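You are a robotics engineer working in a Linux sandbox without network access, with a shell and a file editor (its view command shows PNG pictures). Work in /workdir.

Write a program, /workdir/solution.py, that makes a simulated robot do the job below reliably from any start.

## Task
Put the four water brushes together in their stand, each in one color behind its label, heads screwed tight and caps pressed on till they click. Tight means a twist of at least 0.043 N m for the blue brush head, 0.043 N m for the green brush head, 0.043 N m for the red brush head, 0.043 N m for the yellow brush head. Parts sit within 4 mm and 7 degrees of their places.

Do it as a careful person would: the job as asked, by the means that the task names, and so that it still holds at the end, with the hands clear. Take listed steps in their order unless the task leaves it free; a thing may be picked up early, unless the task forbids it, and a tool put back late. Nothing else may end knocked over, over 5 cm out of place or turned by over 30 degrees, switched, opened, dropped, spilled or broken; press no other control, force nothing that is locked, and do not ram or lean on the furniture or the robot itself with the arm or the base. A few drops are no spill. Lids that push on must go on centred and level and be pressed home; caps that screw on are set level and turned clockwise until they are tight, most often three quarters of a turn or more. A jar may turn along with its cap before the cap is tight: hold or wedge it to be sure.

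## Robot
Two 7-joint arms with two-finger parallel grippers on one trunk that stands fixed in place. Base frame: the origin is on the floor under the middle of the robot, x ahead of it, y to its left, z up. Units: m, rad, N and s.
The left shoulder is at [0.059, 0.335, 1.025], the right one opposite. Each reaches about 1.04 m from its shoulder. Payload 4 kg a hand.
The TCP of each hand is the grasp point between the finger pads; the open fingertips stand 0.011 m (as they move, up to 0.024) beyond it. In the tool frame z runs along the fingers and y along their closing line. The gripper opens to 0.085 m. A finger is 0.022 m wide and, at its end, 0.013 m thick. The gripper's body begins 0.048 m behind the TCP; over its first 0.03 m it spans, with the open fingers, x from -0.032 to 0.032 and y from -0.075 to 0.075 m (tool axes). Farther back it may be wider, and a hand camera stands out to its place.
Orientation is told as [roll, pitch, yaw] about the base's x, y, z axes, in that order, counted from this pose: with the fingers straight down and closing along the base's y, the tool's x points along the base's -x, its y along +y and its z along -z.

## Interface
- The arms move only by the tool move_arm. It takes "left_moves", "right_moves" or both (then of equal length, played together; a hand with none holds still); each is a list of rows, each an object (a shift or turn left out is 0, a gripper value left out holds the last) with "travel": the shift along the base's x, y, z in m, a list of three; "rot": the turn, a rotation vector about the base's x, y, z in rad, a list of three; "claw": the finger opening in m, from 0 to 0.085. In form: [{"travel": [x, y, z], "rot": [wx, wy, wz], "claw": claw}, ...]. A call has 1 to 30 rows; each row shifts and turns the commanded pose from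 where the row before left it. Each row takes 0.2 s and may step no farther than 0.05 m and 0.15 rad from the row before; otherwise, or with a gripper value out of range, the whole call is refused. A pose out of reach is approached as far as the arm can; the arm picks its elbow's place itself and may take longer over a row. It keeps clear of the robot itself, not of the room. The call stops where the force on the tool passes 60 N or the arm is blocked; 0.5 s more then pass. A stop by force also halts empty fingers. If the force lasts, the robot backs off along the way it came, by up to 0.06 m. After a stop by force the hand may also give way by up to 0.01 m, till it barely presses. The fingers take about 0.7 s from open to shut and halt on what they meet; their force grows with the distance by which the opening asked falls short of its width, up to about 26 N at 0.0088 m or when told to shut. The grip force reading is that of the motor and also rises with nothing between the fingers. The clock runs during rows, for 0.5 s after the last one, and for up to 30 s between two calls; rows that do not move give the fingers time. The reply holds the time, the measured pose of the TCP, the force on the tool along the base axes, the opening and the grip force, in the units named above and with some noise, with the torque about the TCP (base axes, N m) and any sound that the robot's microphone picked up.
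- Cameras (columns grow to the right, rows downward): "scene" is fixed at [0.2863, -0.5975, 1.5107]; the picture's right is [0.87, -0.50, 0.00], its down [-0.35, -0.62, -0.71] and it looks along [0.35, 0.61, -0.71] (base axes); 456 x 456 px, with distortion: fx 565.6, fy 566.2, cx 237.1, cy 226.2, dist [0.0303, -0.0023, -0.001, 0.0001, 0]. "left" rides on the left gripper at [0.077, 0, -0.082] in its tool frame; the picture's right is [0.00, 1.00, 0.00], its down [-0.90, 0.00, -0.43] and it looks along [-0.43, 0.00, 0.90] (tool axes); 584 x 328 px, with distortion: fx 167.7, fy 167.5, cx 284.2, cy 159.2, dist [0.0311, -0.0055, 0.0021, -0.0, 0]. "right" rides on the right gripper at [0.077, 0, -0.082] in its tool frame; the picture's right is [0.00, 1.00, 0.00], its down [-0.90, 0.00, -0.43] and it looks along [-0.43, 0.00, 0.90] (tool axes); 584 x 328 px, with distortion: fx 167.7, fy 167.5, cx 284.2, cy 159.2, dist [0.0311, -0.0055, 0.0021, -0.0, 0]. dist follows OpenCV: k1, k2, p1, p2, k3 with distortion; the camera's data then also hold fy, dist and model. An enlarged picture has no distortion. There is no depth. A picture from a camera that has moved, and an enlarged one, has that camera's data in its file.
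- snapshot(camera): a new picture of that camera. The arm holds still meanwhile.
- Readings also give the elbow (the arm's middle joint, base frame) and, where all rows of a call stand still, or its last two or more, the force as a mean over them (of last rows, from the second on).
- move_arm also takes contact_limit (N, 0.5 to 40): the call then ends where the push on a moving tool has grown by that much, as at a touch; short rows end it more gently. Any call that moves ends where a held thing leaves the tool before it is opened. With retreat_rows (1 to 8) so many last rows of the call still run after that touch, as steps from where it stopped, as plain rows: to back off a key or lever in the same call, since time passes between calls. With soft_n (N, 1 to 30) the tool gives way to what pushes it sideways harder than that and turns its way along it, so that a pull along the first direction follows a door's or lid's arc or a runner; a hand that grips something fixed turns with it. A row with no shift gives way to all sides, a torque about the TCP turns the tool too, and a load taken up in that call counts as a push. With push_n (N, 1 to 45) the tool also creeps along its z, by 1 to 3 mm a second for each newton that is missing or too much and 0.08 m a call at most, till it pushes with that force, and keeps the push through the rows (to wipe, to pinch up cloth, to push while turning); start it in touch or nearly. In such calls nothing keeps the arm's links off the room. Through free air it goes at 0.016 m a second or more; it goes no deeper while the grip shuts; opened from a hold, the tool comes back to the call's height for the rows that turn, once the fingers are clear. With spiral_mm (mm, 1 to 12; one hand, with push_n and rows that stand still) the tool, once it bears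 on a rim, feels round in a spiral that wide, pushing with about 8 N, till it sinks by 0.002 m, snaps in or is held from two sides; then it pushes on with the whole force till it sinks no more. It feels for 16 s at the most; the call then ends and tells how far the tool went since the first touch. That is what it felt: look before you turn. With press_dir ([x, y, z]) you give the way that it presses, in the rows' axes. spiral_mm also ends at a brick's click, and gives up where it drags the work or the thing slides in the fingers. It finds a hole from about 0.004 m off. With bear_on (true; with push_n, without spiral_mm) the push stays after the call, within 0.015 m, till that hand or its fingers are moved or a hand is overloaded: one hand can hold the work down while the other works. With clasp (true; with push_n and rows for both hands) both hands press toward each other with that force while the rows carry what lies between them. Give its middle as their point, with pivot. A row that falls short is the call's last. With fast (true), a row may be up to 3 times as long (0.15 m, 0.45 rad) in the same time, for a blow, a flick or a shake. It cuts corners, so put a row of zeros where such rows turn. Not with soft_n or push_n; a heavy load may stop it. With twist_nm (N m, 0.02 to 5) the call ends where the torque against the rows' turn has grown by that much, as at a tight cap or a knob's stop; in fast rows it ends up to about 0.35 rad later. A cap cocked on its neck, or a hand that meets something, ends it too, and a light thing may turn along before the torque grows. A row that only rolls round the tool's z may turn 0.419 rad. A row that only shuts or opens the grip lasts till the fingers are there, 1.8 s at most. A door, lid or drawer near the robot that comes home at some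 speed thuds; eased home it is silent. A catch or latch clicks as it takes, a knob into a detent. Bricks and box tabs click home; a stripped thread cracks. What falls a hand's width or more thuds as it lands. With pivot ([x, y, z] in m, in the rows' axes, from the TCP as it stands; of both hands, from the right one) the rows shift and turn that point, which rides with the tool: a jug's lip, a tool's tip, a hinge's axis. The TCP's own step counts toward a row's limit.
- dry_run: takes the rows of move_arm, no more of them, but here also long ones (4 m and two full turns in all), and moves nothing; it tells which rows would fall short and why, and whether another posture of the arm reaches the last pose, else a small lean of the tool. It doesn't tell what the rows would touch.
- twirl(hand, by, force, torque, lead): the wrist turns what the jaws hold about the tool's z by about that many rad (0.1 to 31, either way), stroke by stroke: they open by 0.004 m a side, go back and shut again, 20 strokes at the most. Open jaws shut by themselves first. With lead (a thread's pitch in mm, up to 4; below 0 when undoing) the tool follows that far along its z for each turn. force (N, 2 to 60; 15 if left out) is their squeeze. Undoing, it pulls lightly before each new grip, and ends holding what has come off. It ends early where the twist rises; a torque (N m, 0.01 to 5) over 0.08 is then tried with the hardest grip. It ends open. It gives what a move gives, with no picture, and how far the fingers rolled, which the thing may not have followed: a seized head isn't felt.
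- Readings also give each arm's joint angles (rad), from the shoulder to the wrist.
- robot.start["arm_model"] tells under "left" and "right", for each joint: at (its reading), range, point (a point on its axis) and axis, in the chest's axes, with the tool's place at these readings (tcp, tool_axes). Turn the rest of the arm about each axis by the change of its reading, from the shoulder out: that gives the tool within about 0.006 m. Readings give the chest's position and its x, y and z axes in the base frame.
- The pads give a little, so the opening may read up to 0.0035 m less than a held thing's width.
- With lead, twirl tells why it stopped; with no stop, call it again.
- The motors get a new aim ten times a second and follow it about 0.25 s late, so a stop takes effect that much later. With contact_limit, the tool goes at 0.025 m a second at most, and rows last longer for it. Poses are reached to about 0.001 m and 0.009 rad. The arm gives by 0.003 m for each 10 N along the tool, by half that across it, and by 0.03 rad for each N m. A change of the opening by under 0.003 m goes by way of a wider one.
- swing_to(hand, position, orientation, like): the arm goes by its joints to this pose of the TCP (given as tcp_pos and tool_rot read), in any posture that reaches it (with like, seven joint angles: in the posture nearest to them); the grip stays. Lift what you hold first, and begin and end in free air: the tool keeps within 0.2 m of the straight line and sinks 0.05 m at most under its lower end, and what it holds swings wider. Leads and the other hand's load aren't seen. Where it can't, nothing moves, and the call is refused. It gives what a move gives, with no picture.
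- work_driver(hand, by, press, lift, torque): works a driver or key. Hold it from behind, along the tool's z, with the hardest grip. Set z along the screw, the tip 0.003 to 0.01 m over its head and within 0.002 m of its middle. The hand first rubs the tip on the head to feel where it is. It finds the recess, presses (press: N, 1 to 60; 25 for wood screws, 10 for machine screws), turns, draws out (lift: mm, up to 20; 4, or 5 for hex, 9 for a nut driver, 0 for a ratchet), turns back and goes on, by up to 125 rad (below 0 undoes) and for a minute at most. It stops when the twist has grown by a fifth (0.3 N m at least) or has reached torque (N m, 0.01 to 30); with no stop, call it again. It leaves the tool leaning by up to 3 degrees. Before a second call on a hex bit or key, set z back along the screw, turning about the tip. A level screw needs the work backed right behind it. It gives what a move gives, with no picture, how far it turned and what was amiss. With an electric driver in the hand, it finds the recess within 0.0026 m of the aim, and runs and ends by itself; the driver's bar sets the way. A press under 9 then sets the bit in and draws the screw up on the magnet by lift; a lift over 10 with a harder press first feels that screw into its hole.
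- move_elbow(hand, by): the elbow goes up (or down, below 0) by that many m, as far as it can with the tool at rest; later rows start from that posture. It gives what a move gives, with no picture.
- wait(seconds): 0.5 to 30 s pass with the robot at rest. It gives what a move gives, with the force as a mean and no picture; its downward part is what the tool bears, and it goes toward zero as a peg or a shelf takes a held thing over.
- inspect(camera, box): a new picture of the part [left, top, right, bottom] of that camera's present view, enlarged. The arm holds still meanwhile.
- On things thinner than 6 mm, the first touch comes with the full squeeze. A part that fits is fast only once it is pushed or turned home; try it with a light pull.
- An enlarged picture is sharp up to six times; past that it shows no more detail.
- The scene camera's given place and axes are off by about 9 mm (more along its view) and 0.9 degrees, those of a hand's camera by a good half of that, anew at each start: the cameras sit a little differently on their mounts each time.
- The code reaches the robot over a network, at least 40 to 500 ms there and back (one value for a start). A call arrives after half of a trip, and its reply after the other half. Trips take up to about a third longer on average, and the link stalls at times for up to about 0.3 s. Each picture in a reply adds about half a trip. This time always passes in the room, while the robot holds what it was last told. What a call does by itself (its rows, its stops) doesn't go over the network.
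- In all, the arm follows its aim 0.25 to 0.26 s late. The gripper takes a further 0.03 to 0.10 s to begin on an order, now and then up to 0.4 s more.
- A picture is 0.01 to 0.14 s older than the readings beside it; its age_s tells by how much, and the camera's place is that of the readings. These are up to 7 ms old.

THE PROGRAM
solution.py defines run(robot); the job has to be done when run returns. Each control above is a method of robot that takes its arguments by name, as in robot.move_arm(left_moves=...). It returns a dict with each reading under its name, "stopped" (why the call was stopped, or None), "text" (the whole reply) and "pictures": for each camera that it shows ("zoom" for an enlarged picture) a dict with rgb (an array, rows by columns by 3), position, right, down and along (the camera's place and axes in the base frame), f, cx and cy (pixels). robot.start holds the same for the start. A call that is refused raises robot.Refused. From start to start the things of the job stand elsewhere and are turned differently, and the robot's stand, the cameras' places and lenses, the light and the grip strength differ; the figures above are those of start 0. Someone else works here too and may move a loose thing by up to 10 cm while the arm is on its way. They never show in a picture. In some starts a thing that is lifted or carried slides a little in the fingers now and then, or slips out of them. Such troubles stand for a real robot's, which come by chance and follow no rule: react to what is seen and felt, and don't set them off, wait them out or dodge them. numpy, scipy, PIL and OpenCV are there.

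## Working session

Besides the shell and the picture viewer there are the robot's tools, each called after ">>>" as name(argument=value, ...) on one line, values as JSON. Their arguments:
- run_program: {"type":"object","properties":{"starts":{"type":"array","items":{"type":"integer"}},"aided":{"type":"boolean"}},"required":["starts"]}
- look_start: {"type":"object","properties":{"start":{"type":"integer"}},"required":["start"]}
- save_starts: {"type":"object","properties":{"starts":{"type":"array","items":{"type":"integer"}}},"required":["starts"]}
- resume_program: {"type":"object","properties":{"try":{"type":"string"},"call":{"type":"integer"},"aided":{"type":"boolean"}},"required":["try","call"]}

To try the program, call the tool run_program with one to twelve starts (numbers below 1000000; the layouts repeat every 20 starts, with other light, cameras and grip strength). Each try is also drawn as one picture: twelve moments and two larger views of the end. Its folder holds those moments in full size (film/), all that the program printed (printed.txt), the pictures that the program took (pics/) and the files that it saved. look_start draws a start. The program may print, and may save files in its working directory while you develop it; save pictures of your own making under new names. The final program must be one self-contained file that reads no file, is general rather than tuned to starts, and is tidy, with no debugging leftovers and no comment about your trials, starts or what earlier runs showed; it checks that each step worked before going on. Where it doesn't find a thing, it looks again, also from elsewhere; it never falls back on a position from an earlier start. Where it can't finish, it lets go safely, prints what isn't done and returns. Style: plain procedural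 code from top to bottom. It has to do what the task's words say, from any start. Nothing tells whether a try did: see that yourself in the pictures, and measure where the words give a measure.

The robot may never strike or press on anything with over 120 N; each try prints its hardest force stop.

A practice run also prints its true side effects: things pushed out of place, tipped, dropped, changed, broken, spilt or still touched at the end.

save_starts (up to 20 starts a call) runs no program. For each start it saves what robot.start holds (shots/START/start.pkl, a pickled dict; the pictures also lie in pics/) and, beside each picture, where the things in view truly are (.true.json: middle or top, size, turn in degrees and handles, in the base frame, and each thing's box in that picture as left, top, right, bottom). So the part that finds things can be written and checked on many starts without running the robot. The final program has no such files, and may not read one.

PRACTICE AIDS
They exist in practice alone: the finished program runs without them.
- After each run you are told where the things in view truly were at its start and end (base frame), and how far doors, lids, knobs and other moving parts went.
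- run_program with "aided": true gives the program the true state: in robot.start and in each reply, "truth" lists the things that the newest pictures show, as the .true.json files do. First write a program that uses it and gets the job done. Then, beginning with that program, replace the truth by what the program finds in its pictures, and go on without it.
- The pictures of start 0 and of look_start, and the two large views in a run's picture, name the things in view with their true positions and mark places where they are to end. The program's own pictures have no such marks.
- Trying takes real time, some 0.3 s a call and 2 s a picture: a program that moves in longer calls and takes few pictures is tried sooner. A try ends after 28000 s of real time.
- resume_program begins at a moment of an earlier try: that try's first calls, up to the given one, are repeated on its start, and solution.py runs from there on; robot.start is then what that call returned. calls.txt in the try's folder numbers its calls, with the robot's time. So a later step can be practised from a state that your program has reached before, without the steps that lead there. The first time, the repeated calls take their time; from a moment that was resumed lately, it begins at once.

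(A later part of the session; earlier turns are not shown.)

```bash
cd /workdir; cp -r src src_018; sed -n 1,300p src/d_task.py
```

```text
# ---------------------------------------------------------------- finding the parts

def hand_near(point):
    return "left" if point[1] > SCENE["stand"][0][1] else "right"


def middle_of(part):
    return place(part["pose"], COLOUR_MIDDLE[part["kind"]] * UP)


def fit_part(view, kind, colour, pose):
    """Fits a standing or lying part, and sets it onto the table, a board or the stand if it is about that high."""
    pieces = body(kind)
    middle = place(pose, COLOUR_MIDDLE[kind] * UP)
    ray, spin = unit(middle - eye(view)[0]), 10 * UP * (pose[1][2, 2] < 0.5)
    pose = fit_pose([(view, colour, pieces)], pose, [3 * MM * AHEAD, 3 * MM * ACROSS, 15 * MM * ray], spin,
                    4 * MM, middle)
    foot = place(pose, pieces[0][1])[:, 2].min() - SCENE["table"]
    level = min((0, BOARD, RESTS if kind == "barrel" else 0, STAND_HEIGHT), key=lambda height: abs(height - foot))
    if abs(level - foot) < 4 * MM:
        pose = shifted(pose, ray * (level - foot) / ray[2])
        pose = fit_pose([(view, colour, pieces)], pose, [MM * AHEAD, MM * ACROSS], spin / 4, MM)
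        foot = BOARD if level == RESTS else level
    score = agreement(view, colour, pieces, pose)
    rank = score + 0.2 * (agreement(view, colour, pieces, pose, 2) if kind == "head" else score)
    return {"kind": kind, "colour": colour, "pose": pose, "floor": SCENE["table"] + foot, "score": score, "rank": rank}


def explain_patch(view, colour, middle, bearing, image):
    """The part, standing or lying, that explains a patch of colour best."""
    painted = view["paint"][colour] > 0.5
    rotations = [np.eye(3)] + [turn(UP, bearing + 90 + extra) @ turn(AHEAD, 90) for extra in range(0, 360, 30)]
    guesses = [(kind, (middle - COLOUR_MIDDLE[kind] * rotation[:, 2], rotation))
               for kind in KINDS[STACKED[colour]:] for rotation in rotations]

    def overlap(guess):
        covered = draw(view, body(guess[0]), guess[1]) == 1
        return (covered & painted).sum() / (covered | image).sum()

    likely = sorted(guesses, key=overlap)[-5:]
    return max((fit_part(view, kind, colour, pose) for kind, pose in likely), key=lambda part: part["rank"])


def level_distance(a, b):
    return np.linalg.norm((a - b)[:2])


def spot_parts(view, centre, radius):
    """Replaces what is known of the loose parts around a point by what a picture shows there."""
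    found, explained = [], np.zeros_like(view["glare"])
    for colour in COLOURS:
        taken = project(view, place(SCENE["stand"], [(SCENE["slots"][colour], y, MM) for y in (LABEL_Y, HOLE_Y)]))
        patches = blobs(view, colour, SCENE["table"] + 0.022, 3.5 * MM) if STACKED[colour] < 3 else []
        for middle, length, bearing, image in sorted(patches, key=lambda patch: -patch[3].sum()):
            if (level_distance(middle, centre) < radius + 0.012 and 0.012 < length < 0.13
                    and not mask_at(image, taken).any() and explained[image].mean() < 0.3):
                part = explain_patch(view, colour, middle, bearing, image)
                if part["score"] > 0.3:
                    found.append(part)
                    explained |= draw(view, body(part["kind"]), part["pose"]) % 3 > 0
    LOOSE[:] = found + [part for part in LOOSE if level_distance(middle_of(part), centre) > radius
                        and all(level_distance(middle_of(part), middle_of(new)) > 0.018 for new in found)]
    return found


def likeliest(name, parts):
    """Those of the parts that have the wanted colour, first the ones that look most like the wanted kind."""
    kind, colour = name
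    return sorted((part for part in parts if part["colour"] == colour),
                  key=lambda part: -part["score"] - 0.3 * (part["kind"] == kind) - (part["kind"] == kind == "barrel"))


def make_room(hand, point):
    if level_distance(tool_pose(OTHER[hand])[0], point) < 0.22:
        park(OTHER[hand])


def survey(hand, point, bearing=180):
    """Looks over the table around a point and gives the parts that show there."""
    point = np.array([*point[:2], SCENE["table"] + BOARD])
    make_room(hand, point)
    rim = np.array([direction(angle) for angle in range(0, 360, 45)])
    look(hand, [point, *point + 0.1 * rim], around(bearing), 50, 0.29)
    return spot_parts(picture(hand, [*point + 0.17 * rim, *point + 0.14 * rim + 0.05 * UP], 0.0), point, 0.18)


def examine(name, point, attempt):
    """Looks closely around a point; gives the hand, its view and the wanted part if that is there."""
    hand = hand_near(point) if attempt % 4 < 3 else OTHER[hand_near(point)]
    make_room(hand, point)
    look(hand, [point, *point + 0.035 * CORNERS], around(180 + 50 * wrap(attempt, 3)), 50, 0.18)
    for guess in likeliest(name, spot_parts(picture(hand, [point], 0.095), point, 0.08)):
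        view = picture(hand, [middle_of(guess)], LENGTH[name[0]] / 2 + 0.025)
        for part in likeliest(name, spot_parts(view, middle_of(guess), 0.02)):
            if part["kind"] == name[0] and part["score"] > 0.55:
                return hand, view, part
    return None


def find_part(name, attempt):
    """Looks for a loose part where it was last seen, then around there, then all over the table."""
    known = [middle_of(part) for part in likeliest(name, LOOSE)[:1]]
    if known and (found := examine(name, known[0], attempt)):
        return found
    elsewhere = SCENE["stand"][0] + [(0, -0.3, 0), (0, 0.3, 0), (-0.04, 0, 0), (0.08, -0.42, 0), (0.08, 0.42, 0)]
    for point in [*known, *elsewhere]:
        for guess in likeliest(name, survey(hand_near(point), point, 180 + 40 * wrap(attempt, 3)))[:3]:
            if found := examine(name, middle_of(guess), attempt):
                return found
    raise Setback("it is not to be seen")


# ---------------------------------------------------------------- choosing a grip and picking up

def holding(kind, yaw, tilt):
    """The tool's pose in the frame of a part that it holds with the lower end free."""
    rotation = attitude(yaw, tilt)
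    tool = (-0.015 * rotation[:, 2], rotation)
    return shifted(tool, (FREE_END[kind] - lowest(tool, hand_boxes(WIDTH[kind])[:2])) * UP)


def tool_for(point, grip, yaw):
    """The tool's pose in which the part in it is upright with its bottom at the point."""
    rotation = turn(UP, yaw - yaw_of(grip[1].T)) @ grip[1].T
    return point - rotation @ grip[0], rotation


def yaws_at_stand(hand, kind, colour, grip):
    """The longest clockwise run of yaws in which the hand can put a part into its place."""
    boxes, balls = hand_boxes(WIDTH[kind] + GAP), obstacles(colour)
    row = azimuth(SCENE["stand"][1][:, 0])
    runs = [[]]
    for yaw in row + np.arange(450, -270, -180 if kind == "barrel" else -10):
        before, home, over = (tool_for(socket(colour, SEAT[kind] + height)[0], grip, angle)
                              for angle, height in ((yaw + 10 * (kind != "barrel"), 0), (yaw, 0), (yaw, WITHDRAWAL)))
        if (in_reach(hand, before, home, over) and lowest(home, boxes) > SCENE["table"] + 0.012
                and clearance(home, boxes, balls) > 3 * MM):
            runs[-1].append(yaw)
        if not runs[-1] or runs[-1][-1] != yaw or kind == "barrel":
            runs.append([])
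    run = max(runs, key=len)
    spare = max(0, len(run) - 20 if kind == "head" else len(run) - 1)
    return run[spare // 2:len(run) - (spare + 1) // 2]


def placing_cost(hand, kind, colour, tilt):
    """How awkward it is to put a part into its place with this tilt of the tool."""
    grip = inverse(holding(kind, 90, tilt))
    yaws = yaws_at_stand(hand, kind, colour, grip)
    if not yaws:
        return np.inf
    pitch = posture(hand, tool_for(socket(colour, SEAT[kind])[0], grip, yaws[0]))[4]
    short_stroke = 20 / len(yaws) if kind == "head" and abs(tilt) < 40 else 6 * (kind == "head")
    return max(0, 25 - pitch) / 15 + min(short_stroke, 6) + abs(tilt) / 25


def peg_risk(view, part, tool):
    """From 0 to 1: how much it looks as if a peg stood where the fingers go."""
    if part["kind"] == "barrel" or lowest(tool, hand_boxes(0.03)) > part["floor"] + 0.016:
        return 0.0
    tips = place(tool, 0.02 * UP)
    ground = (np.array([*tips[:2], part["floor"]]), turn(UP, yaw_of(tool[1])))
    spots = [[(x, side * y, z) for z in (0.004, 0.007, 0.01)]
             for x in np.linspace(-0.013, 0.013, 11) for y in np.linspace(0.008, 0.03, 9) for side in (-1, 1)]
    suspect = np.where(draw(view, body(part["kind"]), part["pose"]) % 3 > 0, 0.2, view["wood"])
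    return mask_at(suspect, project(view, place(ground, spots)).reshape(-1, 2)).reshape(-1, 3).min(axis=1).max()


def choose_grip(hand, part, view):
    """The best tool pose to pick up a part, with the part's pose in the tool."""
    kind, colour, standing = part["kind"], part["colour"], part["pose"][1][2, 2] > 0.5
    boxes, balls = hand_boxes(WIDTH[kind] + GAP), obstacles(part)
    now = posture(hand, tool_pose(hand))
    best = (np.inf, None, None)
    for tilt in sorted(TILTS, key=abs):
        placing = None
        for yaw in range(0, 360, 10) if standing and kind != "barrel" else (90, 270):
            square = compose(part["pose"], holding(kind, yaw, tilt))
            square = shifted(square, max(0, part["floor"] + 1.5 * MM - lowest(square, hand_boxes(WIDTH[kind])[:2])) * UP)
            if square[1][2, 2] > -0.65 or lowest(square, boxes[4:]) < part["floor"] + 0.014:
                continue
            placing = placing_cost(hand, kind, colour, tilt) if placing is None else placing
            for skew in (0,) if standing else (0, 20, -20):
                pads = place(square, 0.015 * UP)
                tool = (pads + turn(UP, skew) @ (square[0] - pads), turn(UP, skew) @ square[1])
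                if placing > best[0] or not in_reach(hand, tool, shifted(tool, WITHDRAWAL * UP)):
                    continue
                room, joints = clearance(tool, boxes, balls), posture(hand, tool)
                failures = sum(np.linalg.norm(tool[0] - old[0]) < 0.02 and abs(tool[1][:, 1] @ old[1][:, 1]) > 0.9
                               for old in SCENE["failed grips"])
                cost = (placing + max(0, 0.008 - room) / 0.002 + 5 * peg_risk(view, part, tool) + abs(skew) / 8
                        + max(0, 25 - joints[4]) / 15 + abs(joints - now).max() / 300 + 2 * failures)
                if room > -0.004 and cost < best[0]:
                    best = (cost, tool, compose(inverse(square), part["pose"]))
    if best[1] is None:
        raise Setback(f"the {hand} hand finds no grip on it")
    return best[1:]


def close_on(hand, part, tool):
    """Comes down around a part from above and shuts the fingers on it."""
    if not move_to(hand, shifted(tool, MM * UP), 0.01, may_stop=True, contact_limit=4)["stopped"]:
        settle(hand, tool, 0.7 * MM)
        set_opening(hand, 0.0)
        if -4 * MM < READINGS[hand + "_width"] - WIDTH[part["kind"]] < 2 * MM:
            LOAD[hand] = part
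            return
    SCENE["failed grips"].append(tool)
    let_go(hand, part["kind"])
    raise Setback("the fingers did not get hold of it")


def let_go(hand, kind):
    set_opening(hand, WIDTH[kind] + GAP)
    move_by(hand, WITHDRAWAL * UP, 0.02)


def hover_over(hand, kind, tool):
    set_opening(hand, WIDTH[kind] + GAP)
    if not travel(hand, shifted(tool, WITHDRAWAL * UP)):
        raise Setback(f"the {hand} hand finds no way to it")


def still_there(view, part):
    expected = (draw(view, body(part["kind"]), part["pose"]) == 1) & ~view["glare"]
    return view["paint"][part["colour"]][expected].sum() >= 0.35 * expected.sum()


def fetch(name, attempt):
    """Finds a loose part and lifts it; tells with which hand."""
    hand, view, part = find_part(name, attempt)
    tool, grip = choose_grip(hand, part, view)
    hover_over(hand, part["kind"], tool)
    if not still_there(picture(hand, [middle_of(part)], LENGTH[part["kind"]] / 2 + 0.01), part):
        raise Setback("it has been moved")
    close_on(hand, dict(part, grip=grip), tool)
    LOOSE[:] = [other for other in LOOSE if other is not part]
    move_by(hand, 0.03 * UP, 0.01)
    return hand


def give_back(hand):
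    """Sets the part in a hand down where it was taken from."""
    part = LOAD[hand]
    tool = compose(part["pose"], inverse(part["grip"]))
    if not travel(hand, shifted(tool, 0.03 * UP)):
        raise Setback(f"the {hand} hand finds no way back")
    move_to(hand, tool, 0.005, may_stop=True, contact_limit=3)
    let_go(hand, part["kind"])
    LOOSE.append(part)


# ---------------------------------------------------------------- watching the stand

def locate(views, kind, colour):
    """The pose of a part in the stand, and how well the views show it."""
    pieces = body(kind, 36 * MM * (kind == "barrel"))
    jobs = [(view, colour, pieces) for view in views]
    poses = [fit_pose(jobs, socket(colour, SEAT[kind] + height), np.diag([0.7, 0.7, 3]) * MM, np.eye(3)[:2], 3 * MM,
                      socket(colour)[0]) for height in (0, 7 * MM, 14 * MM)]
    return max(((pose, min(agreement(view, colour, pieces, pose) for view in views)) for pose in poses),
               key=lambda fitted: fitted[1])


def count_parts(view, colour):
    most = min([KINDS.index(part["kind"]) for part in LOAD.values() if part and part["colour"] == colour] + [3])
    return next((count for count in range(most, 0, -1) if locate([view], KINDS[count - 1], colour)[1] > 0.45), 0)


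def stack_points(colour, kind):
    """Where a part is held over its place, what it goes onto, its top, and the ends of the labels near it."""
    heights = (MOUTH[kind] + HOVER, max(SEAT[kind] - 0.01, MOUTH["barrel"] + HOVER), MOUTH[kind] + HOVER + 0.025)
    slots = [slot for slot in SLOTS if abs(slot - SCENE["slots"][colour]) < 0.07]
    labels = place(SCENE["stand"], [(slot + end, LABEL_Y, 0) for slot in slots for end in (-LABEL[0], LABEL[0])])
    return [*(socket(colour, height)[0] for height in heights), *labels]


def check_stack(hand, colour, aside=0):
    """Looks at a colour's hole from the front and counts its parts; a surprise needs a second look to be believed."""
    counts = [STACKED[colour]]
    for extra in (0, 25, -25, 12, -12):
        points = stack_points(colour, KINDS[min(STACKED[colour], 2)])
        look(hand, points, around(180 - SIDE[hand] * (25 - extra) + aside), 26, 0.19)
        view = picture(hand, points, 0.01)
        if not fit_stand([view], 6 * MM):
            find_stand(hand)
            continue
        counts.append(count_parts(view, colour))
        if counts[-1] in counts[:-1]:
            STACKED[colour] = counts[-1]
            DONE.difference_update((kind, colour) for kind in KINDS[counts[-1]:])
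            return view
    raise Setback("the stand is not to be made out")


def watch(hand, kind, colour, grip, yaws, attempt):
    """Brings the other hand's camera to where it sees a part between this hand's fingers."""
    watcher, off_jaws = OTHER[hand], 30 if kind == "head" else 0
```

```bash
cd /workdir; sed -n 300,600p src/d_task.py
```

```text
    watcher, off_jaws = OTHER[hand], 30 if kind == "head" else 0
    bearings = sorted(180 - SIDE[watcher] * np.arange(25, 110, 10),
                      key=lambda bearing: abs(abs(wrap(bearing - yaws[0] - 90, 180)) - off_jaws))
    reserved = [tool_for(socket(colour, height)[0], grip, yaw) for yaw in yaws[::3] + yaws[-1:]
                for height in (MOUTH[kind] + HOVER, SEAT[kind], SEAT[kind] + WITHDRAWAL)]
    elevation = 16 if kind == "barrel" else 11
    look(watcher, stack_points(colour, kind), np.roll(bearings, -2 * attempt), elevation, 0.19, reserved)


def watch_picture(hand, kind, colour):
    return picture(OTHER[hand], stack_points(colour, kind), 0.014)


# ---------------------------------------------------------------- putting a part in its place

def measure_grip(hand, view):
    """Finds how the part lies between the pads, where it may have slid."""
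    part, tool = LOAD[hand], tool_pose(hand)
    pieces = body(part["kind"])
    pose = fit_pose([(view, part["colour"], pieces)], compose(tool, part["grip"]), (tool[1] * [3, 0.2, 3]).T * MM,
                    6 * tool[1][:, 1], 5 * MM, place(tool, 0.015 * UP))
    if agreement(view, part["colour"], pieces, pose) < 0.28:
        raise Setback("it is not to be made out between the fingers")
    part["grip"] = compose(inverse(tool), pose)


def aim(hand, first_view, attempt):
    """Brings the part in the hand just over its place; gives that point and the yaws to work in."""
    part = LOAD[hand]
    kind, colour = part["kind"], part["colour"]
    for _ in range(3):
        yaws = yaws_at_stand(hand, kind, colour, part["grip"])
        if not yaws:
            give_back(hand)
            raise Setback("it lies badly in the fingers")
        watch(hand, kind, colour, part["grip"], yaws, attempt)
        if not travel(hand, tool_for(socket(colour, MOUTH[kind] + HOVER)[0], part["grip"], yaws[0])):
            raise Setback(f"the {hand} hand finds no way to the stand")
        views = [first_view, watch_picture(hand, kind, colour)]
        if not fit_stand(views, 2 * MM) and kind == "barrel":
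            raise Setback("the stand has shifted")
        expected = place(tool_pose(hand), part["grip"][0])
        measure_grip(hand, views[1])
        if np.linalg.norm(place(tool_pose(hand), part["grip"][0]) - expected) < 3 * MM:
            break
    mouth = socket(colour, MOUTH[kind])[0]
    if kind != "barrel":
        below = KINDS[KINDS.index(kind) - 1]
        pose, score = locate(views, below, colour)
        if score < 0.4:
            raise Setback(f"the {below} is not to be made out")
        mouth = place(pose, (MOUTH[kind] - SEAT[below]) * UP)
    move_to(hand, tool_for(mouth + 3 * MM * UP, part["grip"], yaws[0]), 0.01, may_stop=True, contact_limit=4)
    settle(hand, tool_for(mouth + 2 * MM * UP, part["grip"], yaws[0]), 0.55 * MM)
    return mouth, yaws


def held_bottom(hand):
    return place(tool_pose(hand), LOAD[hand]["grip"][0])


def press(hand, force, rows, **options):
    return play(hand, [{}] * rows, may_stop=True, push_n=force, press_dir=[0, 0, -1], **options)


def enter(hand, mouth):
    """Lowers the part in the hand until it is caught in its place, or else lifts it again."""
    kind = LOAD[hand]["kind"]

    def caught():
        return mouth[2] - held_bottom(hand)[2] > CAUGHT[kind]

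    if kind != "head":
        move_by(hand, (SEAT[kind] - MOUTH[kind] + 4 * MM) * UP, 0.004, may_stop=True, contact_limit=4)
    if not caught():
        press(hand, 4, 10)
    if not caught():
        press(hand, 8, 2, spiral_mm=3)
    if not caught():
        move_by(hand, (mouth[2] + HOVER - held_bottom(hand)[2]) * UP, 0.01)
        raise Setback("it did not go into its place")


def take_hold(hand, kind, colour, first_view, attempt):
    """Grips a part that is in its place but not yet home; gives the yaws to work in."""
    tilt = min(TILTS, key=lambda tilt: placing_cost(hand, kind, colour, tilt))
    grip = inverse(holding(kind, 90, tilt))
    yaws = yaws_at_stand(hand, kind, colour, grip)
    if not yaws:
        raise Setback(f"the {hand} hand does not reach it")
    watch(hand, kind, colour, grip, yaws, attempt)
    views = [first_view, watch_picture(hand, kind, colour)]
    fit_stand(views, 2 * MM)
    pose = locate(views, kind, colour)[0]
    tool = tool_for(pose[0], grip, yaws[0])
    hover_over(hand, kind, tool)
    close_on(hand, {"kind": kind, "colour": colour, "grip": grip, "score": 1}, tool)
    return yaws


def swivel(hand, centre, degrees, step, **options):
    """Turns the tool about the vertical through a point; tells whether that was stopped."""
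    count = int(abs(degrees) / step) + 1
    rows = [{"rot": [0, 0, np.radians(degrees) / count]}] * count
    return play(hand, rows, may_stop=True, pivot=(centre - tool_pose(hand)[0]).tolist(), **options)["stopped"]


def twist(hand, centre, count):
    """The mean torque on the tool about the vertical through a point."""
    replies = [call("wait", seconds=0.5) for _ in range(count)]
    arm = tool_pose(hand)[0] - centre
    return np.mean([reply[hand + "_wrist_torque"][2] + np.cross(arm, reply[hand + "_mean force"])[2]
                    for reply in replies])


def snug(hand):
    """Turns the head on in small steps, then the whole brush square again; gives the torque that was reached."""
    centre = held_bottom(hand)
    for _ in range(12):
        if (torque := twist(hand, centre, 2)) > 2.3 * TIGHT and (torque := twist(hand, centre, 5)) > 2.1 * TIGHT:
            break
        swivel(hand, centre, -2, 3)
    else:
        torque = twist(hand, centre, 6)
    swivel(hand, centre, PLAY + 1, 3)
    return torque


def screw(hand, yaws):
    """Turns the head clockwise, stroke by stroke, until it is tight; one that jams high up is turned back."""
    part, stroke = LOAD[hand], yaws[0] - yaws[-1]
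    axis, tilt = held_bottom(hand), arccos(-tool_pose(hand)[1][2, 2])
    seat = socket(part["colour"], SEAT["head"])[0][2]
    if stroke < 30 or tilt > 45:
        raise Setback("it needs another grip to be turned")
    for _ in range(int(2000 / stroke) + 1):
        stopped = swivel(hand, held_bottom(hand), -stroke, 8.4, twist_nm=2 * TIGHT, push_n=2.5, press_dir=[0, 0, -1])
        axis[2] = max(held_bottom(hand)[2], seat)
        if not stopped:
            set_opening(hand, WIDTH["head"] + GAP)
        elif axis[2] < seat + 2.5 * MM:
            torque = snug(hand)
            set_opening(hand, WIDTH["head"] + GAP)
            if torque - twist(hand, axis, 6) > 1.6 * TIGHT:
                return
        swivel(hand, axis, (yaws[0] - yaw_of(tool_pose(hand)[1]) + 90) % 360 - 90, 22, fast=True)
        settle(hand, tool_for(axis, part["grip"], yaws[0]), 0.8 * MM)
        set_opening(hand, 0.0)
        LOAD[hand] = part
    raise Setback("it does not get tight")


def press_home(hand):
    """Presses a barrel to the floor of its hole, or a cap on until it clicks."""
    kind, colour = LOAD[hand]["kind"], LOAD[hand]["colour"]
    forces, tolerance = ((5,), 3 * MM) if kind == "barrel" else ((7, 12, 18), MM)
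    for force in forces:
        heard = press(hand, force, 7)["text"]
        if "snap" in heard or "click" in heard:
            return
    if held_bottom(hand)[2] > socket(colour, SEAT[kind] + tolerance)[0][2]:
        raise Setback("it does not go home")


def check_home(hand, kind, colour):
    """Looks whether a part that was let go stays in its place."""
    view = watch_picture(hand, kind, colour)
    fit_stand([view], 3 * MM)
    pose, score = locate([view], kind, colour)
    if score < 0.45:
        pose, score = locate([check_stack(hand, colour)], kind, colour)
    if score < 0.45 or pose[0][2] > socket(colour, SEAT[kind] + 7 * MM)[0][2]:
        raise Setback("it does not look home")


def mount(kind, colour, attempt):
    """Puts a part into its place, fastens it, and looks whether it is home."""
    name, level = (kind, colour), KINDS.index(kind)
    points = [middle_of(part) for part in likeliest(name, LOOSE)] + [socket(colour)[0]]
    hand = next((side for side in SIDE if LOAD[side]), hand_near(points[0]))
    view = check_stack(OTHER[hand] if LOAD[hand] else hand, colour, 15 * wrap(attempt, 3))
    if STACKED[colour] < level:
        raise Setback("the part under it is missing")
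    if STACKED[colour] == level:
        hand = hand if LOAD[hand] else fetch(name, attempt)
        mouth, yaws = aim(hand, view, attempt)
        enter(hand, mouth)
        STACKED[colour] += 1
    else:
        yaws = take_hold(hand, kind, colour, view, attempt)
    try:
        if kind == "head":
            screw(hand, yaws)
        else:
            press_home(hand)
    finally:
        let_go(hand, kind)
    check_home(hand, kind, colour)
    DONE.add(name)


# ---------------------------------------------------------------- the whole job

def begin(robot):
    ROBOT["link"] = robot
    READINGS.update(robot.start)
    SCENE.update({"table": 0.76, "failed grips": []})
    STACKED.update(dict.fromkeys(COLOURS, 0))
    for hand in SIDE:
        shoulder = robot.start["arm_model"][hand]["point"][1]
        ROBOT[hand + " shoulder"] = robot.start["chest position"] + shoulder @ np.array(robot.start["chest axes"])
        MOUNT[hand], LOAD[hand] = np.zeros(7), None


def get_bearings():
    """Finds the stand, calibrates both cameras on its labels and looks over the parts on either side."""
    for hand in SIDE:
        set_opening(hand, WIDTH["barrel"] + GAP)
    park("right")
    find_stand("left")
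    for hand in SIDE:
        calibrate(hand)
        survey(hand, SCENE["stand"][0] + 0.3 * SIDE[hand] * ACROSS)


def complete(kind, colour):
    """Tries to get one part home, and leaves the hands empty."""
    below = [(lower, colour) for lower in KINDS[:KINDS.index(kind)]]
    for attempt in range(8):
        if (kind, colour) not in DONE and DONE.issuperset(below):
            try:
                mount(kind, colour, attempt)
            except Setback as setback:
                print(f"{colour} {kind}: {setback}")
    for hand in SIDE:
        if LOAD[hand] is not None:
            give_back(hand)


def assemble():
    """Mounts all parts, looks the brushes over, and makes up once for what is missing."""
    order = sorted(COLOURS, key=lambda colour: -socket(colour)[0][1])
    for _ in range(2):
        for kind, colour in itertools.product(KINDS, order):
            complete(kind, colour)
        for colour in reversed(order):
            check_stack("right", colour)
        if len(DONE) == len(KINDS) * len(COLOURS):
            return


def clear_away(hand):
    """Puts down what a hand still holds and takes it out of the way."""
    if LOAD[hand] is not None:
        give_back(hand)
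    park(hand)


def run(robot):
    begin(robot)
    try:
        get_bearings()
        assemble()
    except (Setback, robot.Refused) as setback:
        print(f"Stopping: {setback}")
    for hand in SIDE:
        try:
            clear_away(hand)
        except (Setback, robot.Refused) as setback:
            print(f"The {hand} hand stays where it is: {setback}")
    missing = [f"{colour} {kind}" for kind in KINDS for colour in COLOURS if (kind, colour) not in DONE]
    print("Not done: " + ", ".join(missing) if missing else "All four brushes are together.")
```

```bash
cd /workdir; cat src/dev.py; cat off.py; cat lg.sh tl.sh mk.sh; cat mock.py
```

```text
# ======================= dev harness (not in the final program)
import pickle, time, traceback, copy, os
np.set_printoptions(precision=4,suppress=True,linewidth=220)
TRUTH={}; DEV={'n':0,'calls':0}; LOG=open('log.txt','w')
_print=print
def print(*a,**k):
    _print('[%6.1f]'%READINGS.get('time',0),*a,**k); _print('[%6.1f]'%READINGS.get('time',0),'>>',*a,file=LOG,flush=True)
def log(*a): _print('[%6.1f]'%READINGS.get('time',0),*a,file=LOG,flush=True)
_call=call
def call(control,**kw):
    DEV['calls']+=1
    try: r=_call(control,**kw)
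    except Exception as e: log(DEV['calls'],control,'RAISED',repr(e),READINGS.get('stopped'),np.degrees(kw.get('like',0)).round()); raise
    for t in r.get('truth',[]) or []: TRUTH[t['name']]=t
    h='left' if 'left_moves' in kw else 'right' if 'right_moves' in kw else kw.get('hand') or kw.get('camera') or DEV.get('h','right')
    DEV['h']=h
    extra=[l for l in r.get('text','').split('\n') if not l.startswith(('left_','right_','chest','time','stopped in')) and 'joints allow' not in l]
    opts={k:(np.round(v,4).tolist() if k=='pivot' else v) for k,v in kw.items() if not k.endswith('_moves') and k not in('hand','position','orientation','like','press_dir')}
    who=[f.name for f in traceback.extract_stack()[:-1] if f.name not in('call','play','move_to','move_by','<genexpr>','<listcomp>','g')][-2:]
    if control in('dry_run','inspect'):
        if control=='inspect' or 'fall short' in r['text']: log(DEV['calls'],control,who,h,opts,str(extra)[:400] if control=='dry_run' else '')
    else:
        p,R=tool_pose(h)
        log(DEV['calls'],control,who,h,len(kw.get(h+'_moves',[])),opts,'p',p,'yaw %.0f tilt %.0f'%(yaw_of(R),np.degrees(np.arcsin(-R[2,0]))),'F',r[h+'_wrist_force'],'M',r[h+'_wrist_torque'],'w',r[h+'_width'],'j',np.round(r[h+'_joint angles'],1).tolist(),('STOP '+r['stopped'][:150]) if r['stopped'] else '',str(extra)[:300] if extra else '')
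    return r
_make_view=make_view
def make_view(hand,shot,hands):
    v=_make_view(hand,shot,hands); DEV['n']+=1; v['id']=DEV['n']
    who=[f.name for f in traceback.extract_stack()[:-1] if f.name not in('picture','watch_picture','<genexpr>','<listcomp>','g')][-1]
    name='v%03d_%s_%s'%(DEV['n'],who,hand); log('   VIEW',name,'skew',_mm(v['told'][0]-shot['position']))
    d=dict(hand=hand,shot={k:x for k,x in shot.items() if k!='rgb'},hands=hands,truth=dict(TRUTH),tools={h:tool_pose(h) for h in SIDE},
           state=dict(MOUNT=MOUNT,SCENE=SCENE,LOOSE=LOOSE,STACKED=STACKED,LOAD=LOAD,DONE=DONE),time=READINGS['time'],calls=DEV['calls'])
    pickle.dump(d,open(name+'.pkl','wb')); cv2.imwrite(name+'.png',shot['rgb'][...,::-1])
    return v
def _hook(name,after):
    f=globals()[name]
    def g(*a,**k):
        t=time.process_time(); r=f(*a,**k)
        try: log('   #',name,'(%.1fs)'%(time.process_time()-t),after(r,*a,**k))
        except Exception as e: log('   # hook error',name,repr(e))
        return r
    g.__name__=name; globals()[name]=g
def _mm(v): return (1000*np.asarray(v)).round(1).tolist()
def _tru(kind,colour):
    t=TRUTH.get(f'{colour} brush {kind}'); return t and (t['centre'],t['foot_top_z'],t['tilt'],t['yaw'])
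def _lean(p): return np.degrees(p[1][:2,2]).round(1).tolist()
def _parts(r,view,centre,radius):
    return 'r %.3f'%radius+''.join('\n        %s %s mid %s axis %s floor %.1f score %.2f true %s'%(p['kind'],p['colour'],_mm(place(p['pose'],LENGTH[p['kind']]/2*UP)),p['pose'][1][:,2].round(2).tolist(),1000*(p['floor']-SCENE['table']),p['score'],_tru(p['kind'],p['colour'])) for p in r)
_hook('spot_parts',_parts)
_hook('fit_stand',lambda r,views,reach:(bool(r),[round(float(stand_agreement(v,SCENE["stand"])),2) for v in views],_mm(SCENE['stand'][0]),round(float(azimuth(SCENE['stand'][1][:,0])),2),TRUTH.get('water brush stand',{}).get('centre'),TRUTH.get('water brush stand',{}).get('yaw')))
_hook('calibrate',lambda r,h:(h,_mm(MOUNT[h]),_mm(SCENE['stand'][0]),round(float(azimuth(SCENE['stand'][1][:,0])),2),list(SCENE['slots'])))
_hook('locate',lambda r,views,kind,colour:(kind,colour,len(views),'rel',_mm(place(inverse(socket(colour,SEAT[kind])),place(r[0],(.03*UP if kind=='barrel' else 0*UP)))-(.03*UP if kind=='barrel' else 0)),'lean',_lean(r[0]),'score %.2f'%r[1]))
_hook('choose_grip',lambda r,h,part,view:(h,_mm(r[0][0]),round(yaw_of(r[0][1])),'tilt',round(np.degrees(np.arcsin(-r[0][1][2,0]))),'peg',peg_risk(view,part,r[0]),'room',_mm(clearance(r[0],hand_boxes(WIDTH[part['kind']]+GAP),obstacles(part)))))
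def _st(r,view,part):
    seen=fit_part(view,part['kind'],part['colour'],part['pose'])
    return (bool(r),'share %.2f'%view['paint'][part['colour']][draw(view,body(part['kind']),part['pose'])==1].mean(),'agree %.2f'%agreement(view,part['colour'],body(part['kind']),part['pose']),'fit %.2f'%seen['score'],_mm(middle_of(seen)-middle_of(part)),'angle %.0f'%arccos(abs(unit(eye(view)[0]-middle_of(part))@part['pose'][1][:,2])))
_hook('still_there',_st)
_mg=measure_grip
def measure_grip(hand,view):
    part=LOAD[hand]; g=part['grip']
    try: _mg(hand,view)
    finally:
        n=part['grip']; pose=compose(tool_pose(hand),n)
        log('   # measure_grip',part['kind'],part['colour'],'shift',_mm(n[0]-g[0]),'turn %.1f'%np.degrees(rotvec(n[1]@g[1].T)[1]),'score %.2f'%agreement(view,part['colour'],body(part['kind']),pose),'bottom',_mm(pose[0]),'true',_tru(part['kind'],part['colour']))
_hook('aim',lambda r,h,v,n:('mouth',_mm(r[0]),'bottom-mouth',_mm(held_bottom(h)-r[0]),'yaws',round(r[1][0]),round(r[1][-1])))
_hook('enter',lambda r,h,mouth:_mm(held_bottom(h)-mouth))
_hook('press',lambda r,h,*a,**k:_mm(held_bottom(h)-socket(LOAD[h]['colour'],SEAT[LOAD[h]['kind']])[0]))
_hook('swivel',lambda r,h,*a,**k:LOAD[h] and _mm(held_bottom(h)-socket(LOAD[h]['colour'],SEAT['head'])[0]))
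_hook('twist',lambda r,h,c,n:(round(r,3),n))
_mount=mount
class Abort(BaseException): pass
def mount(kind,colour,attempt):
    if attempt>=DEV.get('limit',99): raise Abort('too many setbacks')
    log('=== MOUNT',kind,colour,attempt); _mount(kind,colour,attempt); log('=== OK',kind,colour,_tru(kind,colour))
_run=run
def run(robot):
    for t in robot.start.get('truth',[]) or []: TRUTH[t['name']]=t
    try: _run(robot)
    except Abort as e: print('ABORT',e)
    finally: log('cpu',time.process_time())
DEV['limit']=5
import sys,pickle,glob,numpy as np,cv2,os,copy
sys.path.insert(0,'/workdir')
import solution as S
from scipy.spatial.transform import Rotation as Rot
np.set_printoptions(precision=3,suppress=True,linewidth=220)
def load(f,state=True):
    d=pickle.load(open(f[:-4]+'.pkl','rb')); sh=dict(d['shot']); sh['rgb']=cv2.imread(f[:-4]+'.png')[...,::-1].copy()
    if state:
        for k,x in d['state'].items():
            t=getattr(S,k,{}); t.clear(); (t.extend(x.values() if isinstance(x,dict) else x) if isinstance(t,list) else t.update(x))
    for h,(p,R) in d['tools'].items(): S.READINGS[h+'_tcp_pos']=p; S.READINGS[h+'_tool_rot']=Rot.from_matrix(R@S.attitude(0,0).T).as_euler('xyz')
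    v=S.make_view(d['hand'],sh,d['hands']); v['d']=d; v['rgb']=sh['rgb']; v['name']=f
    return v
def overlay(v,items,gamma=.7,scale=1):
    im=(255*(v['rgb']/255.)**gamma).astype(np.uint8); im=cv2.resize(im,None,fx=scale,fy=scale,interpolation=cv2.INTER_CUBIC)
    for pieces,pose,col in items:
        P=[(c,S.place(pose,p)) for c,p in pieces]; px=[S.project(v,p) for _,p in P]; m=S.draw(v,pieces,pose)
        for w in (1,2):
            b,n=S.outline(m,px,w)
            for q in b@np.vstack(px):
                x,y=((q+.5)*scale-.5).round().astype(int); im[y:y+1,x:x+1]=col
    return im
def save(ims,cols,f='/workdir/v/a.png'):
    H=max(i.shape[0] for i in ims); W=max(i.shape[1] for i in ims); M=np.zeros((H*((len(ims)+cols-1)//cols),W*cols,3),np.uint8)
    for k,i in enumerate(ims): M[k//cols*H:k//cols*H+i.shape[0],k%cols*W:k%cols*W+i.shape[1]]=i
    cv2.imwrite(f,M[...,::-1])
#!/bin/bash
# lg.sh run [pattern] : the notes of a run's log
grep -v "move_arm\|swing_to \[\| wait \|inspect" runs/$1/log.txt | cut -c1-${W:-200}
#!/bin/bash
# tl.sh run t0 t1
awk -v a=$2 -v b=$3 '{t=$0; if (t ~ /^\[/) {sub(/^\[ */,"",t); T=t+0}; if (T>=a && T<=b) print}' runs/$1/log.txt | sed "s/move_arm //; s/'//g; s/  */ /g" | cut -c1-${W:-230}
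#!/bin/bash
# mk.sh "starts" [options] : mock runs, two at a time
cd /workdir; export OMP_NUM_THREADS=1 OPENBLAS_NUM_THREADS=1
S="$1"; shift
echo $S | tr ' ' '\n' | xargs -P 2 -I{} sh -c "python mock.py {} $* > v/m{}.txt 2>&1"
for s in $S; do tail -n ${N:-12} v/m$s.txt | cut -c1-200; done
"""usage: mock.py START [slip=P] [move=P] [slide=P] [seed=N] : runs solution.py (dev build) on a crude kinematic mock"""
import sys,os,json,glob,pickle,time,importlib.util,numpy as np,cv2,itertools
cv2.setNumThreads(1)
from scipy.spatial.transform import Rotation as Rot
start=int(sys.argv[1]); OPT=dict(slip=0,move=0,slide=0,seed=0,stand=0); OPT.update({a.split('=')[0]:float(a.split('=')[1]) for a in sys.argv[2:]})
out=f'/workdir/runs/m{start}'; os.makedirs(out,exist_ok=True); os.chdir(out)
for f in glob.glob('v*'): os.remove(f)
os.environ['MOCK']='1'
sys.path.insert(0,'/workdir'); import solution as S
rng=np.random.default_rng(int(OPT['seed'])*100+start); UP=S.UP; MM=.001
RGB=dict(blue=(30,90,190),green=(35,140,60),red=(180,30,25),yellow=(200,170,20))
def box(lo,hi): return np.array(list(itertools.product(*zip(lo,hi))))
class Mock:
    class Refused(Exception): pass
    def __init__(m):
        m.start=pickle.load(open(f'/workdir/shots/{start%20}/start.pkl','rb')); m.t=0; T={}
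        for f in glob.glob(f'/workdir/shots/{start%20}/pics/*.true.json'):
            for t in json.load(open(f))['things']: T[t['name']]=t
        st=T['water brush stand']; m.stand=(np.array([*st['centre'][:2],.8021]),S.turn(UP,st['yaw']))
        m.slots=dict(zip(S.COLOURS,S.SLOTS)); m.boards=[np.array([*T[n]['centre'][:2],.768]) for n in('brush barrel board','brush head board')]
        m.parts={}
        for k in S.KINDS:
            for i,c in enumerate(S.COLOURS):
                t=T.get(f'{c} brush {k}')
                if k=='barrel':
                    xy=t['centre'][:2] if t else m.boards[0][:2]+[(-.081,.027,-.027,.081)[i],(-.05,-.05,.06,.06)[i]]
                    R=S.turn(S.AHEAD,90); p=np.array([*xy,.7825])-.045*R[:,2]
                    while any(np.linalg.norm(q['pose'][0]-p)<.03 for q in m.parts.values()): p=p+[.035,0,0]
                elif t and t['tilt']>45: R=S.turn(UP,t['yaw'])@S.turn(S.AHEAD,90); p=np.array([*t['centre'][:2],.768+S.WIDTH[k]/2])-S.LENGTH[k]/2*R[:,2]
                else: R=np.eye(3); p=np.array([*(t['centre'][:2] if t else m.boards[1][:2]+[.0,-.09+.06*i]),.768])
                m.parts[k,c]=dict(kind=k,colour=c,pose=(p,R),hand=None,seat=None,turns=0,home=False,moved=False)
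        m.tool={h:(np.array(m.start[h+'_tcp_pos']),S.attitude(0,0)) for h in S.SIDE}; m.width=dict.fromkeys(S.SIDE,.085); m.heard=''; m.torque=0; m.warned=set(); m.standmoved=False
        m.mount={h:np.r_[rng.normal(0,.003,3),rng.normal(0,.005,3)] for h in S.SIDE}
    def note(m,*a): S.log('   !! MOCK',*a)
    def warn(m,key,*a):
        if key not in m.warned: m.warned.add(key); m.note('COLLISION',key,*a); print('COLLISION',round(m.t),key,*a)
    def socket(m,c,h): return S.place(m.stand,[m.slots[c],S.HOLE_Y,h-S.MOUTH['barrel']])
    def floor(m,p):
        l=S.place(S.inverse(m.stand),p)
        if abs(l[0])<.125 and abs(l[1])<.05: return .8021
        return .768 if any(abs(p[0]-b[0])<.1175 and abs(p[1]-b[1])<.14 for b in m.boards) else .76
    def held(m,h): return next((q for q in m.parts.values() if q['hand']==h),None)
    def reply(m,stopped=None):
        r=dict(stopped=stopped,text=m.heard,time=m.t); m.heard=''
        for h in S.SIDE:
            p,R=m.tool[h]; q=m.held(h); tq=0
            if q and q['kind']=='head' and q['seat'] is not None: tq=max(0,q['turns']-1090)*.02
            r.update({h+'_tcp_pos':p.tolist(),h+'_tool_rot':Rot.from_matrix(R@S.attitude(0,0).T).as_euler('xyz').tolist(),h+'_width':m.width[h],h+'_wrist_force':[0,0,0],h+'_mean force':[0,0,0],h+'_wrist_torque':[0,0,round(tq+rng.normal(0,.02),2)],h+'_joint angles':np.radians(S.joint_angles(h,S.posture(h,m.tool[h]))).tolist()})
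        r['truth']=[dict(name=f"{q['colour']} brush {q['kind']}",centre=S.place(q['pose'],S.LENGTH[q['kind']]/2*UP).round(4).tolist(),foot_top_z=0,tilt=round(S.arccos(q['pose'][1][2,2])),yaw=0) for q in m.parts.values()]+[dict(name='water brush stand',centre=m.stand[0].round(4).tolist(),yaw=round(S.azimuth(m.stand[1][:,0]),2))]
        return r
    def drop(m,q,spread):
        k=q['kind']; q['hand']=None
        for _ in range(100):
            c=S.place(q['pose'],S.LENGTH[k]/2*UP)+[*rng.normal(0,spread+_*.001,2),0]; R=S.turn(UP,rng.uniform(0,360))@S.turn(S.AHEAD,90)
            fl={m.floor(c+s*.55*S.LENGTH[k]*R[:,2]) for s in(-1,0,1)}
            c[2]=max(fl)+(.0065 if k=='barrel' else S.WIDTH[k]/2); pose=(c-S.LENGTH[k]/2*R[:,2],R); B=S.part_balls(k,pose)
            O=np.vstack([S.part_balls(o['kind'],o['pose']) for o in m.parts.values() if o is not q])
            if len(fl)==1 and max(fl)<.8 and np.linalg.norm(B[:,None,:3]-O[:,:3],axis=2).min()>.018: break
        q['pose']=pose; m.note('dropped',k,q['colour'],c.round(3)); print('  dropped',round(m.t),k,q['colour'],c.round(3))
    def goto(m,h,pose,force=0):
        """one small step; returns a stop reason"""
        q=m.held(h); stop=None; j=S.posture(h,pose)
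        if m.t>10 and not((j>S.JOINT_LOW-8)&(j<S.JOINT_HIGH+8)).all(): m.warn((h,'reach',int(m.t//20)),j.round())
        if q:
            new=S.compose(pose,q['grip']); k=q['kind']; c=q['colour']; lv=S.KINDS.index(k)
            if q['seat'] is None:
                mo=m.socket(c,S.MOUTH[k]); off=np.linalg.norm((new[0]-mo)[:2]); ready=lv==0 or m.parts[S.KINDS[lv-1],c]['seat'] is not None
                if ready and off<.006 and new[0][2]<mo[2] and new[1][2,2]>.9:
                    if off<(.003 if force==8 else .001): q['seat']=0; m.note('entered',k,c,'off',round(off*1e3,2),'lean',round(S.arccos(new[1][2,2]),1))
                    else: pose=S.shifted(pose,(mo[2]-new[0][2])*UP); stop='touch'; m.note('on rim',k,c,round(off*1e3,2))
                else:
                    low=S.place(new,S.body(k)[0][1]); gap=low[:,2].min()-m.floor(low[low[:,2].argmin()])
                    if gap<-.0005: pose=S.shifted(pose,-(gap+.0004)*UP); stop='touch'
            if q['seat'] is not None:
                if k=='head': q['turns']=max(0,q['turns']-np.degrees(S.rotvec(pose[1]@m.tool[h][1].T)[2]))
                if k=='cap' and force>=4 and not q['home'] and new[0][2]<m.socket(c,S.SEAT[k]+.003)[2]: q['home']=True; m.heard='heard: snap'
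                low=m.socket(c,{'barrel':0,'head':S.SEAT[k]+.0056*max(0,1-q['turns']/1090),'cap':S.SEAT[k]+.0025*(not q['home'])}[k])[2]
                if new[0][2]<low: pose=S.shifted(pose,(low-new[0][2])*UP); stop='touch'
                if new[0][2]>m.socket(c,S.MOUTH[k])[2] and q['turns']<20: q['seat']=None
                if k=='head' and q['turns']>1093: q['home']=True; stop='twist' if S.rotvec(pose[1]@m.tool[h][1].T)[2]<0 else None
            q['pose']=S.compose(pose,q['grip'])
            if q['seat'] is not None: q['pose']=(np.array([*m.socket(c,0)[:2],q['pose'][0][2]]),m.stand[1])
            elif q['pose'][0][2]>.8:
                d=np.linalg.norm(pose[0]-m.tool[h][0])
                if rng.random()<OPT['slip']*d/.4: m.drop(q,.03); m.width[h]=0.; stop='lost'
                elif rng.random()<OPT['slide']*d/.4:
                    piv=.015*UP; R=S.turn(S.ACROSS,rng.normal(0,5)); q['grip']=(piv+R@(q['grip'][0]-piv)+[rng.normal(0,.002),0,rng.normal(0,.002)],R@q['grip'][1]); m.note('slid'); print('  slid',round(m.t))
        m.tool[h]=pose; boxes=S.hand_boxes(m.width[h])
        for o in m.parts.values():
            if o is q: continue
            d=np.linalg.norm(o['pose'][0]-pose[0])
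            if d<.12 and o['seat'] is None and not o['hand'] and not o['moved'] and not q:
                o['moved']=True
                if rng.random()<OPT['move']:
                    for _ in range(50):
                        new=S.shifted(o['pose'],rng.uniform(.02,.1)*S.direction(rng.uniform(0,360))); B=S.part_balls(o['kind'],new)
                        O=np.vstack([S.part_balls(x['kind'],x['pose']) for x in m.parts.values() if x is not o])
                        if all(m.floor(b)==.768 for b in B[:,:3]) and np.linalg.norm(B[:,None,:3]-O[:,:3],axis=2).min()>.03:
                            o['pose']=S.shifted(new,-.008*UP*(o['kind']=='barrel' and new[0][2]>.78)); m.note('moved',o['kind'],o['colour']); print('  moved',round(m.t),o['kind'],o['colour']); break
            if d<.3:
                B=S.part_balls(o['kind'],o['pose']); room=S.clearance(pose,boxes,B)
                if room<-.003: m.warn((h,o['kind'],o['colour']),round(room*1e3,1)); stop=stop or 'hit'
                if q and q['seat'] is None and (o['colour']!=q['colour'] or o['seat'] is None):
                    A=S.part_balls(q['kind'],q['pose'])
                    if (np.linalg.norm(A[:,None,:3]-B[:,:3],axis=2)-A[:,None,3]-B[:,3]).min()<-.003: m.warn((q['kind'],q['colour'],o['kind'],o['colour']))
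        if S.clearance(pose,boxes,S.arm_balls(S.OTHER[h],m.tool[S.OTHER[h]]))<0: m.warn(('hands',int(m.t//20)))
        pts=S.place(pose,np.vstack([box(*b) for b in boxes]))
        for p in pts[pts[:,2]<.8021]:
            if p[2]<m.floor(p)-.001: m.warn((h,'floor',int(m.t//20)),p.round(3)); stop=stop or 'hit'
        if OPT['stand'] and not m.standmoved and m.t>OPT['stand'] and not any(x['hand'] and x['seat'] is not None for x in m.parts.values()) and all(np.linalg.norm(t[0]-m.stand[0])>.15 for t in m.tool.values()):
            m.standmoved=True; d=np.array([-.07,.01,0]); m.stand=S.shifted(m.stand,d); print('  stand moved',round(m.t))
            for o in m.parts.values():
                if o['seat'] is not None: o['pose']=S.shifted(o['pose'],d)
        return stop
    def claw(m,h,w):
        q=m.held(h); m.t+=.7; T=m.tool[h]
        if q and w>m.width[h]:
            q['hand']=None
            if q['seat'] is None:
                low=S.place(q['pose'],S.body(q['kind'])[0][1]); gap=low[:,2].min()-m.floor(q['pose'][0])
                if gap>.012: m.drop(q,.01)
            elif q['kind']=='barrel': q['pose']=(m.socket(q['colour'],0),m.stand[1]); q['home']=True
        elif not q and w<.01:
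            for o in m.parts.values():
                L=S.compose(S.inverse(T),o['pose']); pts=S.place(L,np.outer(np.linspace(.001,{'barrel':.08,'head':.022,'cap':.041}[o['kind']],40),UP))
                ins=(abs(pts[:,0])<.011)&(abs(pts[:,1])<m.width[h]/2)&(pts[:,2]>-.014)&(pts[:,2]<.0235)
                if ins.sum()>2 and abs(L[1][1,2])<.6:
                    c=pts[ins].mean(0); ax=L[1][:,2]; R=Rot.align_vectors([S.unit(ax*[1,0,1])],[ax])[0].as_matrix()
                    o['grip']=(c*[1,0,1]+R@(L[0]-c),R@L[1]); o['hand']=h; o['moved']=True; w=S.WIDTH[o['kind']]; m.note('gripped',o['kind'],o['colour'],(c*1e3).round(1)); break
        elif q: w=m.width[h]
        m.width[h]=w
    def move_arm(m,left_moves=None,right_moves=None,pivot=None,fast=False,contact_limit=None,push_n=None,press_dir=None,twist_nm=None,spiral_mm=None,**kw):
        h='left' if left_moves else 'right'; rows=left_moves or right_moves; stop=None
        if not 1<=len(rows)<=30: raise m.Refused('rows')
        piv=None if pivot is None else np.array(pivot)@m.tool[h][1]
        for r in rows:
            tr=np.array(r.get('travel',[0,0,0.]),float); ro=np.array(r.get('rot',[0,0,0.]),float)
            if np.linalg.norm(tr)>(.15 if fast else .05) or np.linalg.norm(ro)>(.45 if fast else .15): raise m.Refused('row too long')
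            if 'claw' in r: m.claw(h,r['claw'])
            if push_n: tr=tr+np.array(press_dir)*(.0032 if not spiral_mm else .01)
            n=int(max(np.linalg.norm(tr)/(.002 if contact_limit or push_n else .01),np.linalg.norm(ro)/(.03 if twist_nm else .2)))+1
            m.t+=max(.2,np.linalg.norm(tr)/.025*bool(contact_limit))
            for _ in range(n):
                p,R=m.tool[h]; R2=Rot.from_rotvec(ro/n).as_matrix()@R; p2=p+tr/n+(0 if piv is None else R@piv-R2@piv)
                s=m.goto(h,(p2,R2),push_n or 0)
                if s=='lost' or s=='twist' and twist_nm or s in('touch','hit') and contact_limit: stop=s; break
            if stop: break
        m.t+=.7; return m.reply(stop)
    def swing_to(m,hand,position,orientation,like):
        a=S.posture(hand,m.tool[hand]); goal=(np.array(position),Rot.from_euler('xyz',orientation).as_matrix()@S.attitude(0,0)); b=S.posture(hand,goal); stop=None
        for j in np.linspace(a,b,int(abs(b-a).max()/3)+2)[1:]:
            if m.goto(hand,S.pose_at(hand,j))=='lost': stop='lost'; break
        m.t+=1.1+.05*abs(b-a).max(); return m.reply(stop)
    def wait(m,seconds): m.t+=seconds+.2; return m.reply()
    def inspect(m,camera,box):
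        lens=m.start['pictures'][camera]; z=584/(box[2]-box[0]); told=S.compose(m.tool[camera],(S.CAMERA_PLACE,S.CAMERA_AXES)); mt=m.mount[camera]
        true=S.compose(told,(mt[:3],Rot.from_rotvec(mt[3:]).as_matrix())); f=lens['f']*z; c=(np.array([lens['cx'],lens['cy']])-box[:2])*z
        im=np.full((328*2,584*2,3),(120,118,105),np.uint8); inv=S.inverse(true)
        def poly(P,col):
            L=S.place(inv,P)
            if L[:,2].max()<.012: return
            if L[:,2].min()<.01:
                A,B=L[L[:,2]>=.01],L[L[:,2]<.01]; L=np.vstack([A]+[a+(b-a)*(a[2]-.01)/(a[2]-b[2]) for a in A[::max(1,len(A)//8)] for b in B[::max(1,len(B)//8)]])
            px=2*(c+f*L[:,:2]/L[:,2:])+.5
            cv2.fillConvexPoly(im,np.round(cv2.convexHull(np.clip(px,-30000,30000).astype(np.float32))*16).astype(np.int32),col,shift=4)
        for b in m.boards: poly(b+globals()['box']((-.1175,-.14,-.008),(.1175,.14,0)),(105,107,108))
        bx=globals()['box']; poly(S.place(m.stand,bx((-.125,-.05,-.042),(.125,.05,0))),(80,52,35)); poly(S.place(m.stand,bx((-.12,-.046,0),(.12,-.017,0))),(160,160,150))
        for col,s in m.slots.items():
            poly(S.place(m.stand,S.ring(0,*S.LABEL)+[s,S.LABEL_Y,0]),RGB[col]); poly(S.place(m.stand,S.ring(0,.0095,.007,.003)+[s,S.HOLE_Y,0]),(15,10,8))
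        L=[]
        for q in m.parts.values():
            above=max(0,.8021-q['pose'][0][2])*(q['seat'] is not None); lv=S.KINDS.index(q['kind'])
            covered=lv<2 and m.parts[S.KINDS[lv+1],q['colour']]['seat'] is not None
            for k,(cl,P) in enumerate(S.body(q['kind'],above)):
                if not(covered and k==1): L.append((S.place(q['pose'],P),tuple(int(x*(1,.85,.95)[lv]) for x in RGB[q['colour']]) if cl else (170,170,165)))
        for h in S.SIDE:
            for b in S.hand_boxes(m.width[h])[:7 if h==camera else None]: L.append((S.place(m.tool[h],bx(*(b+[[.0005]*3,[-.0005]*3]))),(35,35,35)))
        for P,col in sorted(L,key=lambda x:-np.linalg.norm(x[0].mean(0)-true[0])): poly(P,col)
        im=cv2.GaussianBlur(cv2.resize(im,(584,328),interpolation=cv2.INTER_AREA),(0,0),.6); im=np.clip(im+rng.normal(0,1.5,im.shape),0,255).astype(np.uint8)
        m.t+=.3; return dict(stopped=None,text='',pictures=dict(zoom=dict(rgb=im,position=told[0],right=told[1][:,0],down=told[1][:,1],along=told[1][:,2],f=f,cx=c[0],cy=c[1])))
m=Mock(); t0=time.time()
try: S.run(m)
finally:
    ok=sum(q['seat'] is not None and (q['home'] or q['turns']>1092) for q in m.parts.values())
    print('MOCK',start,'home',ok,'sim %.0f s'%m.t,'cpu %.0f s'%(time.time()-t0),'calls',S.DEV['calls'],'pics',S.DEV['n'])
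```

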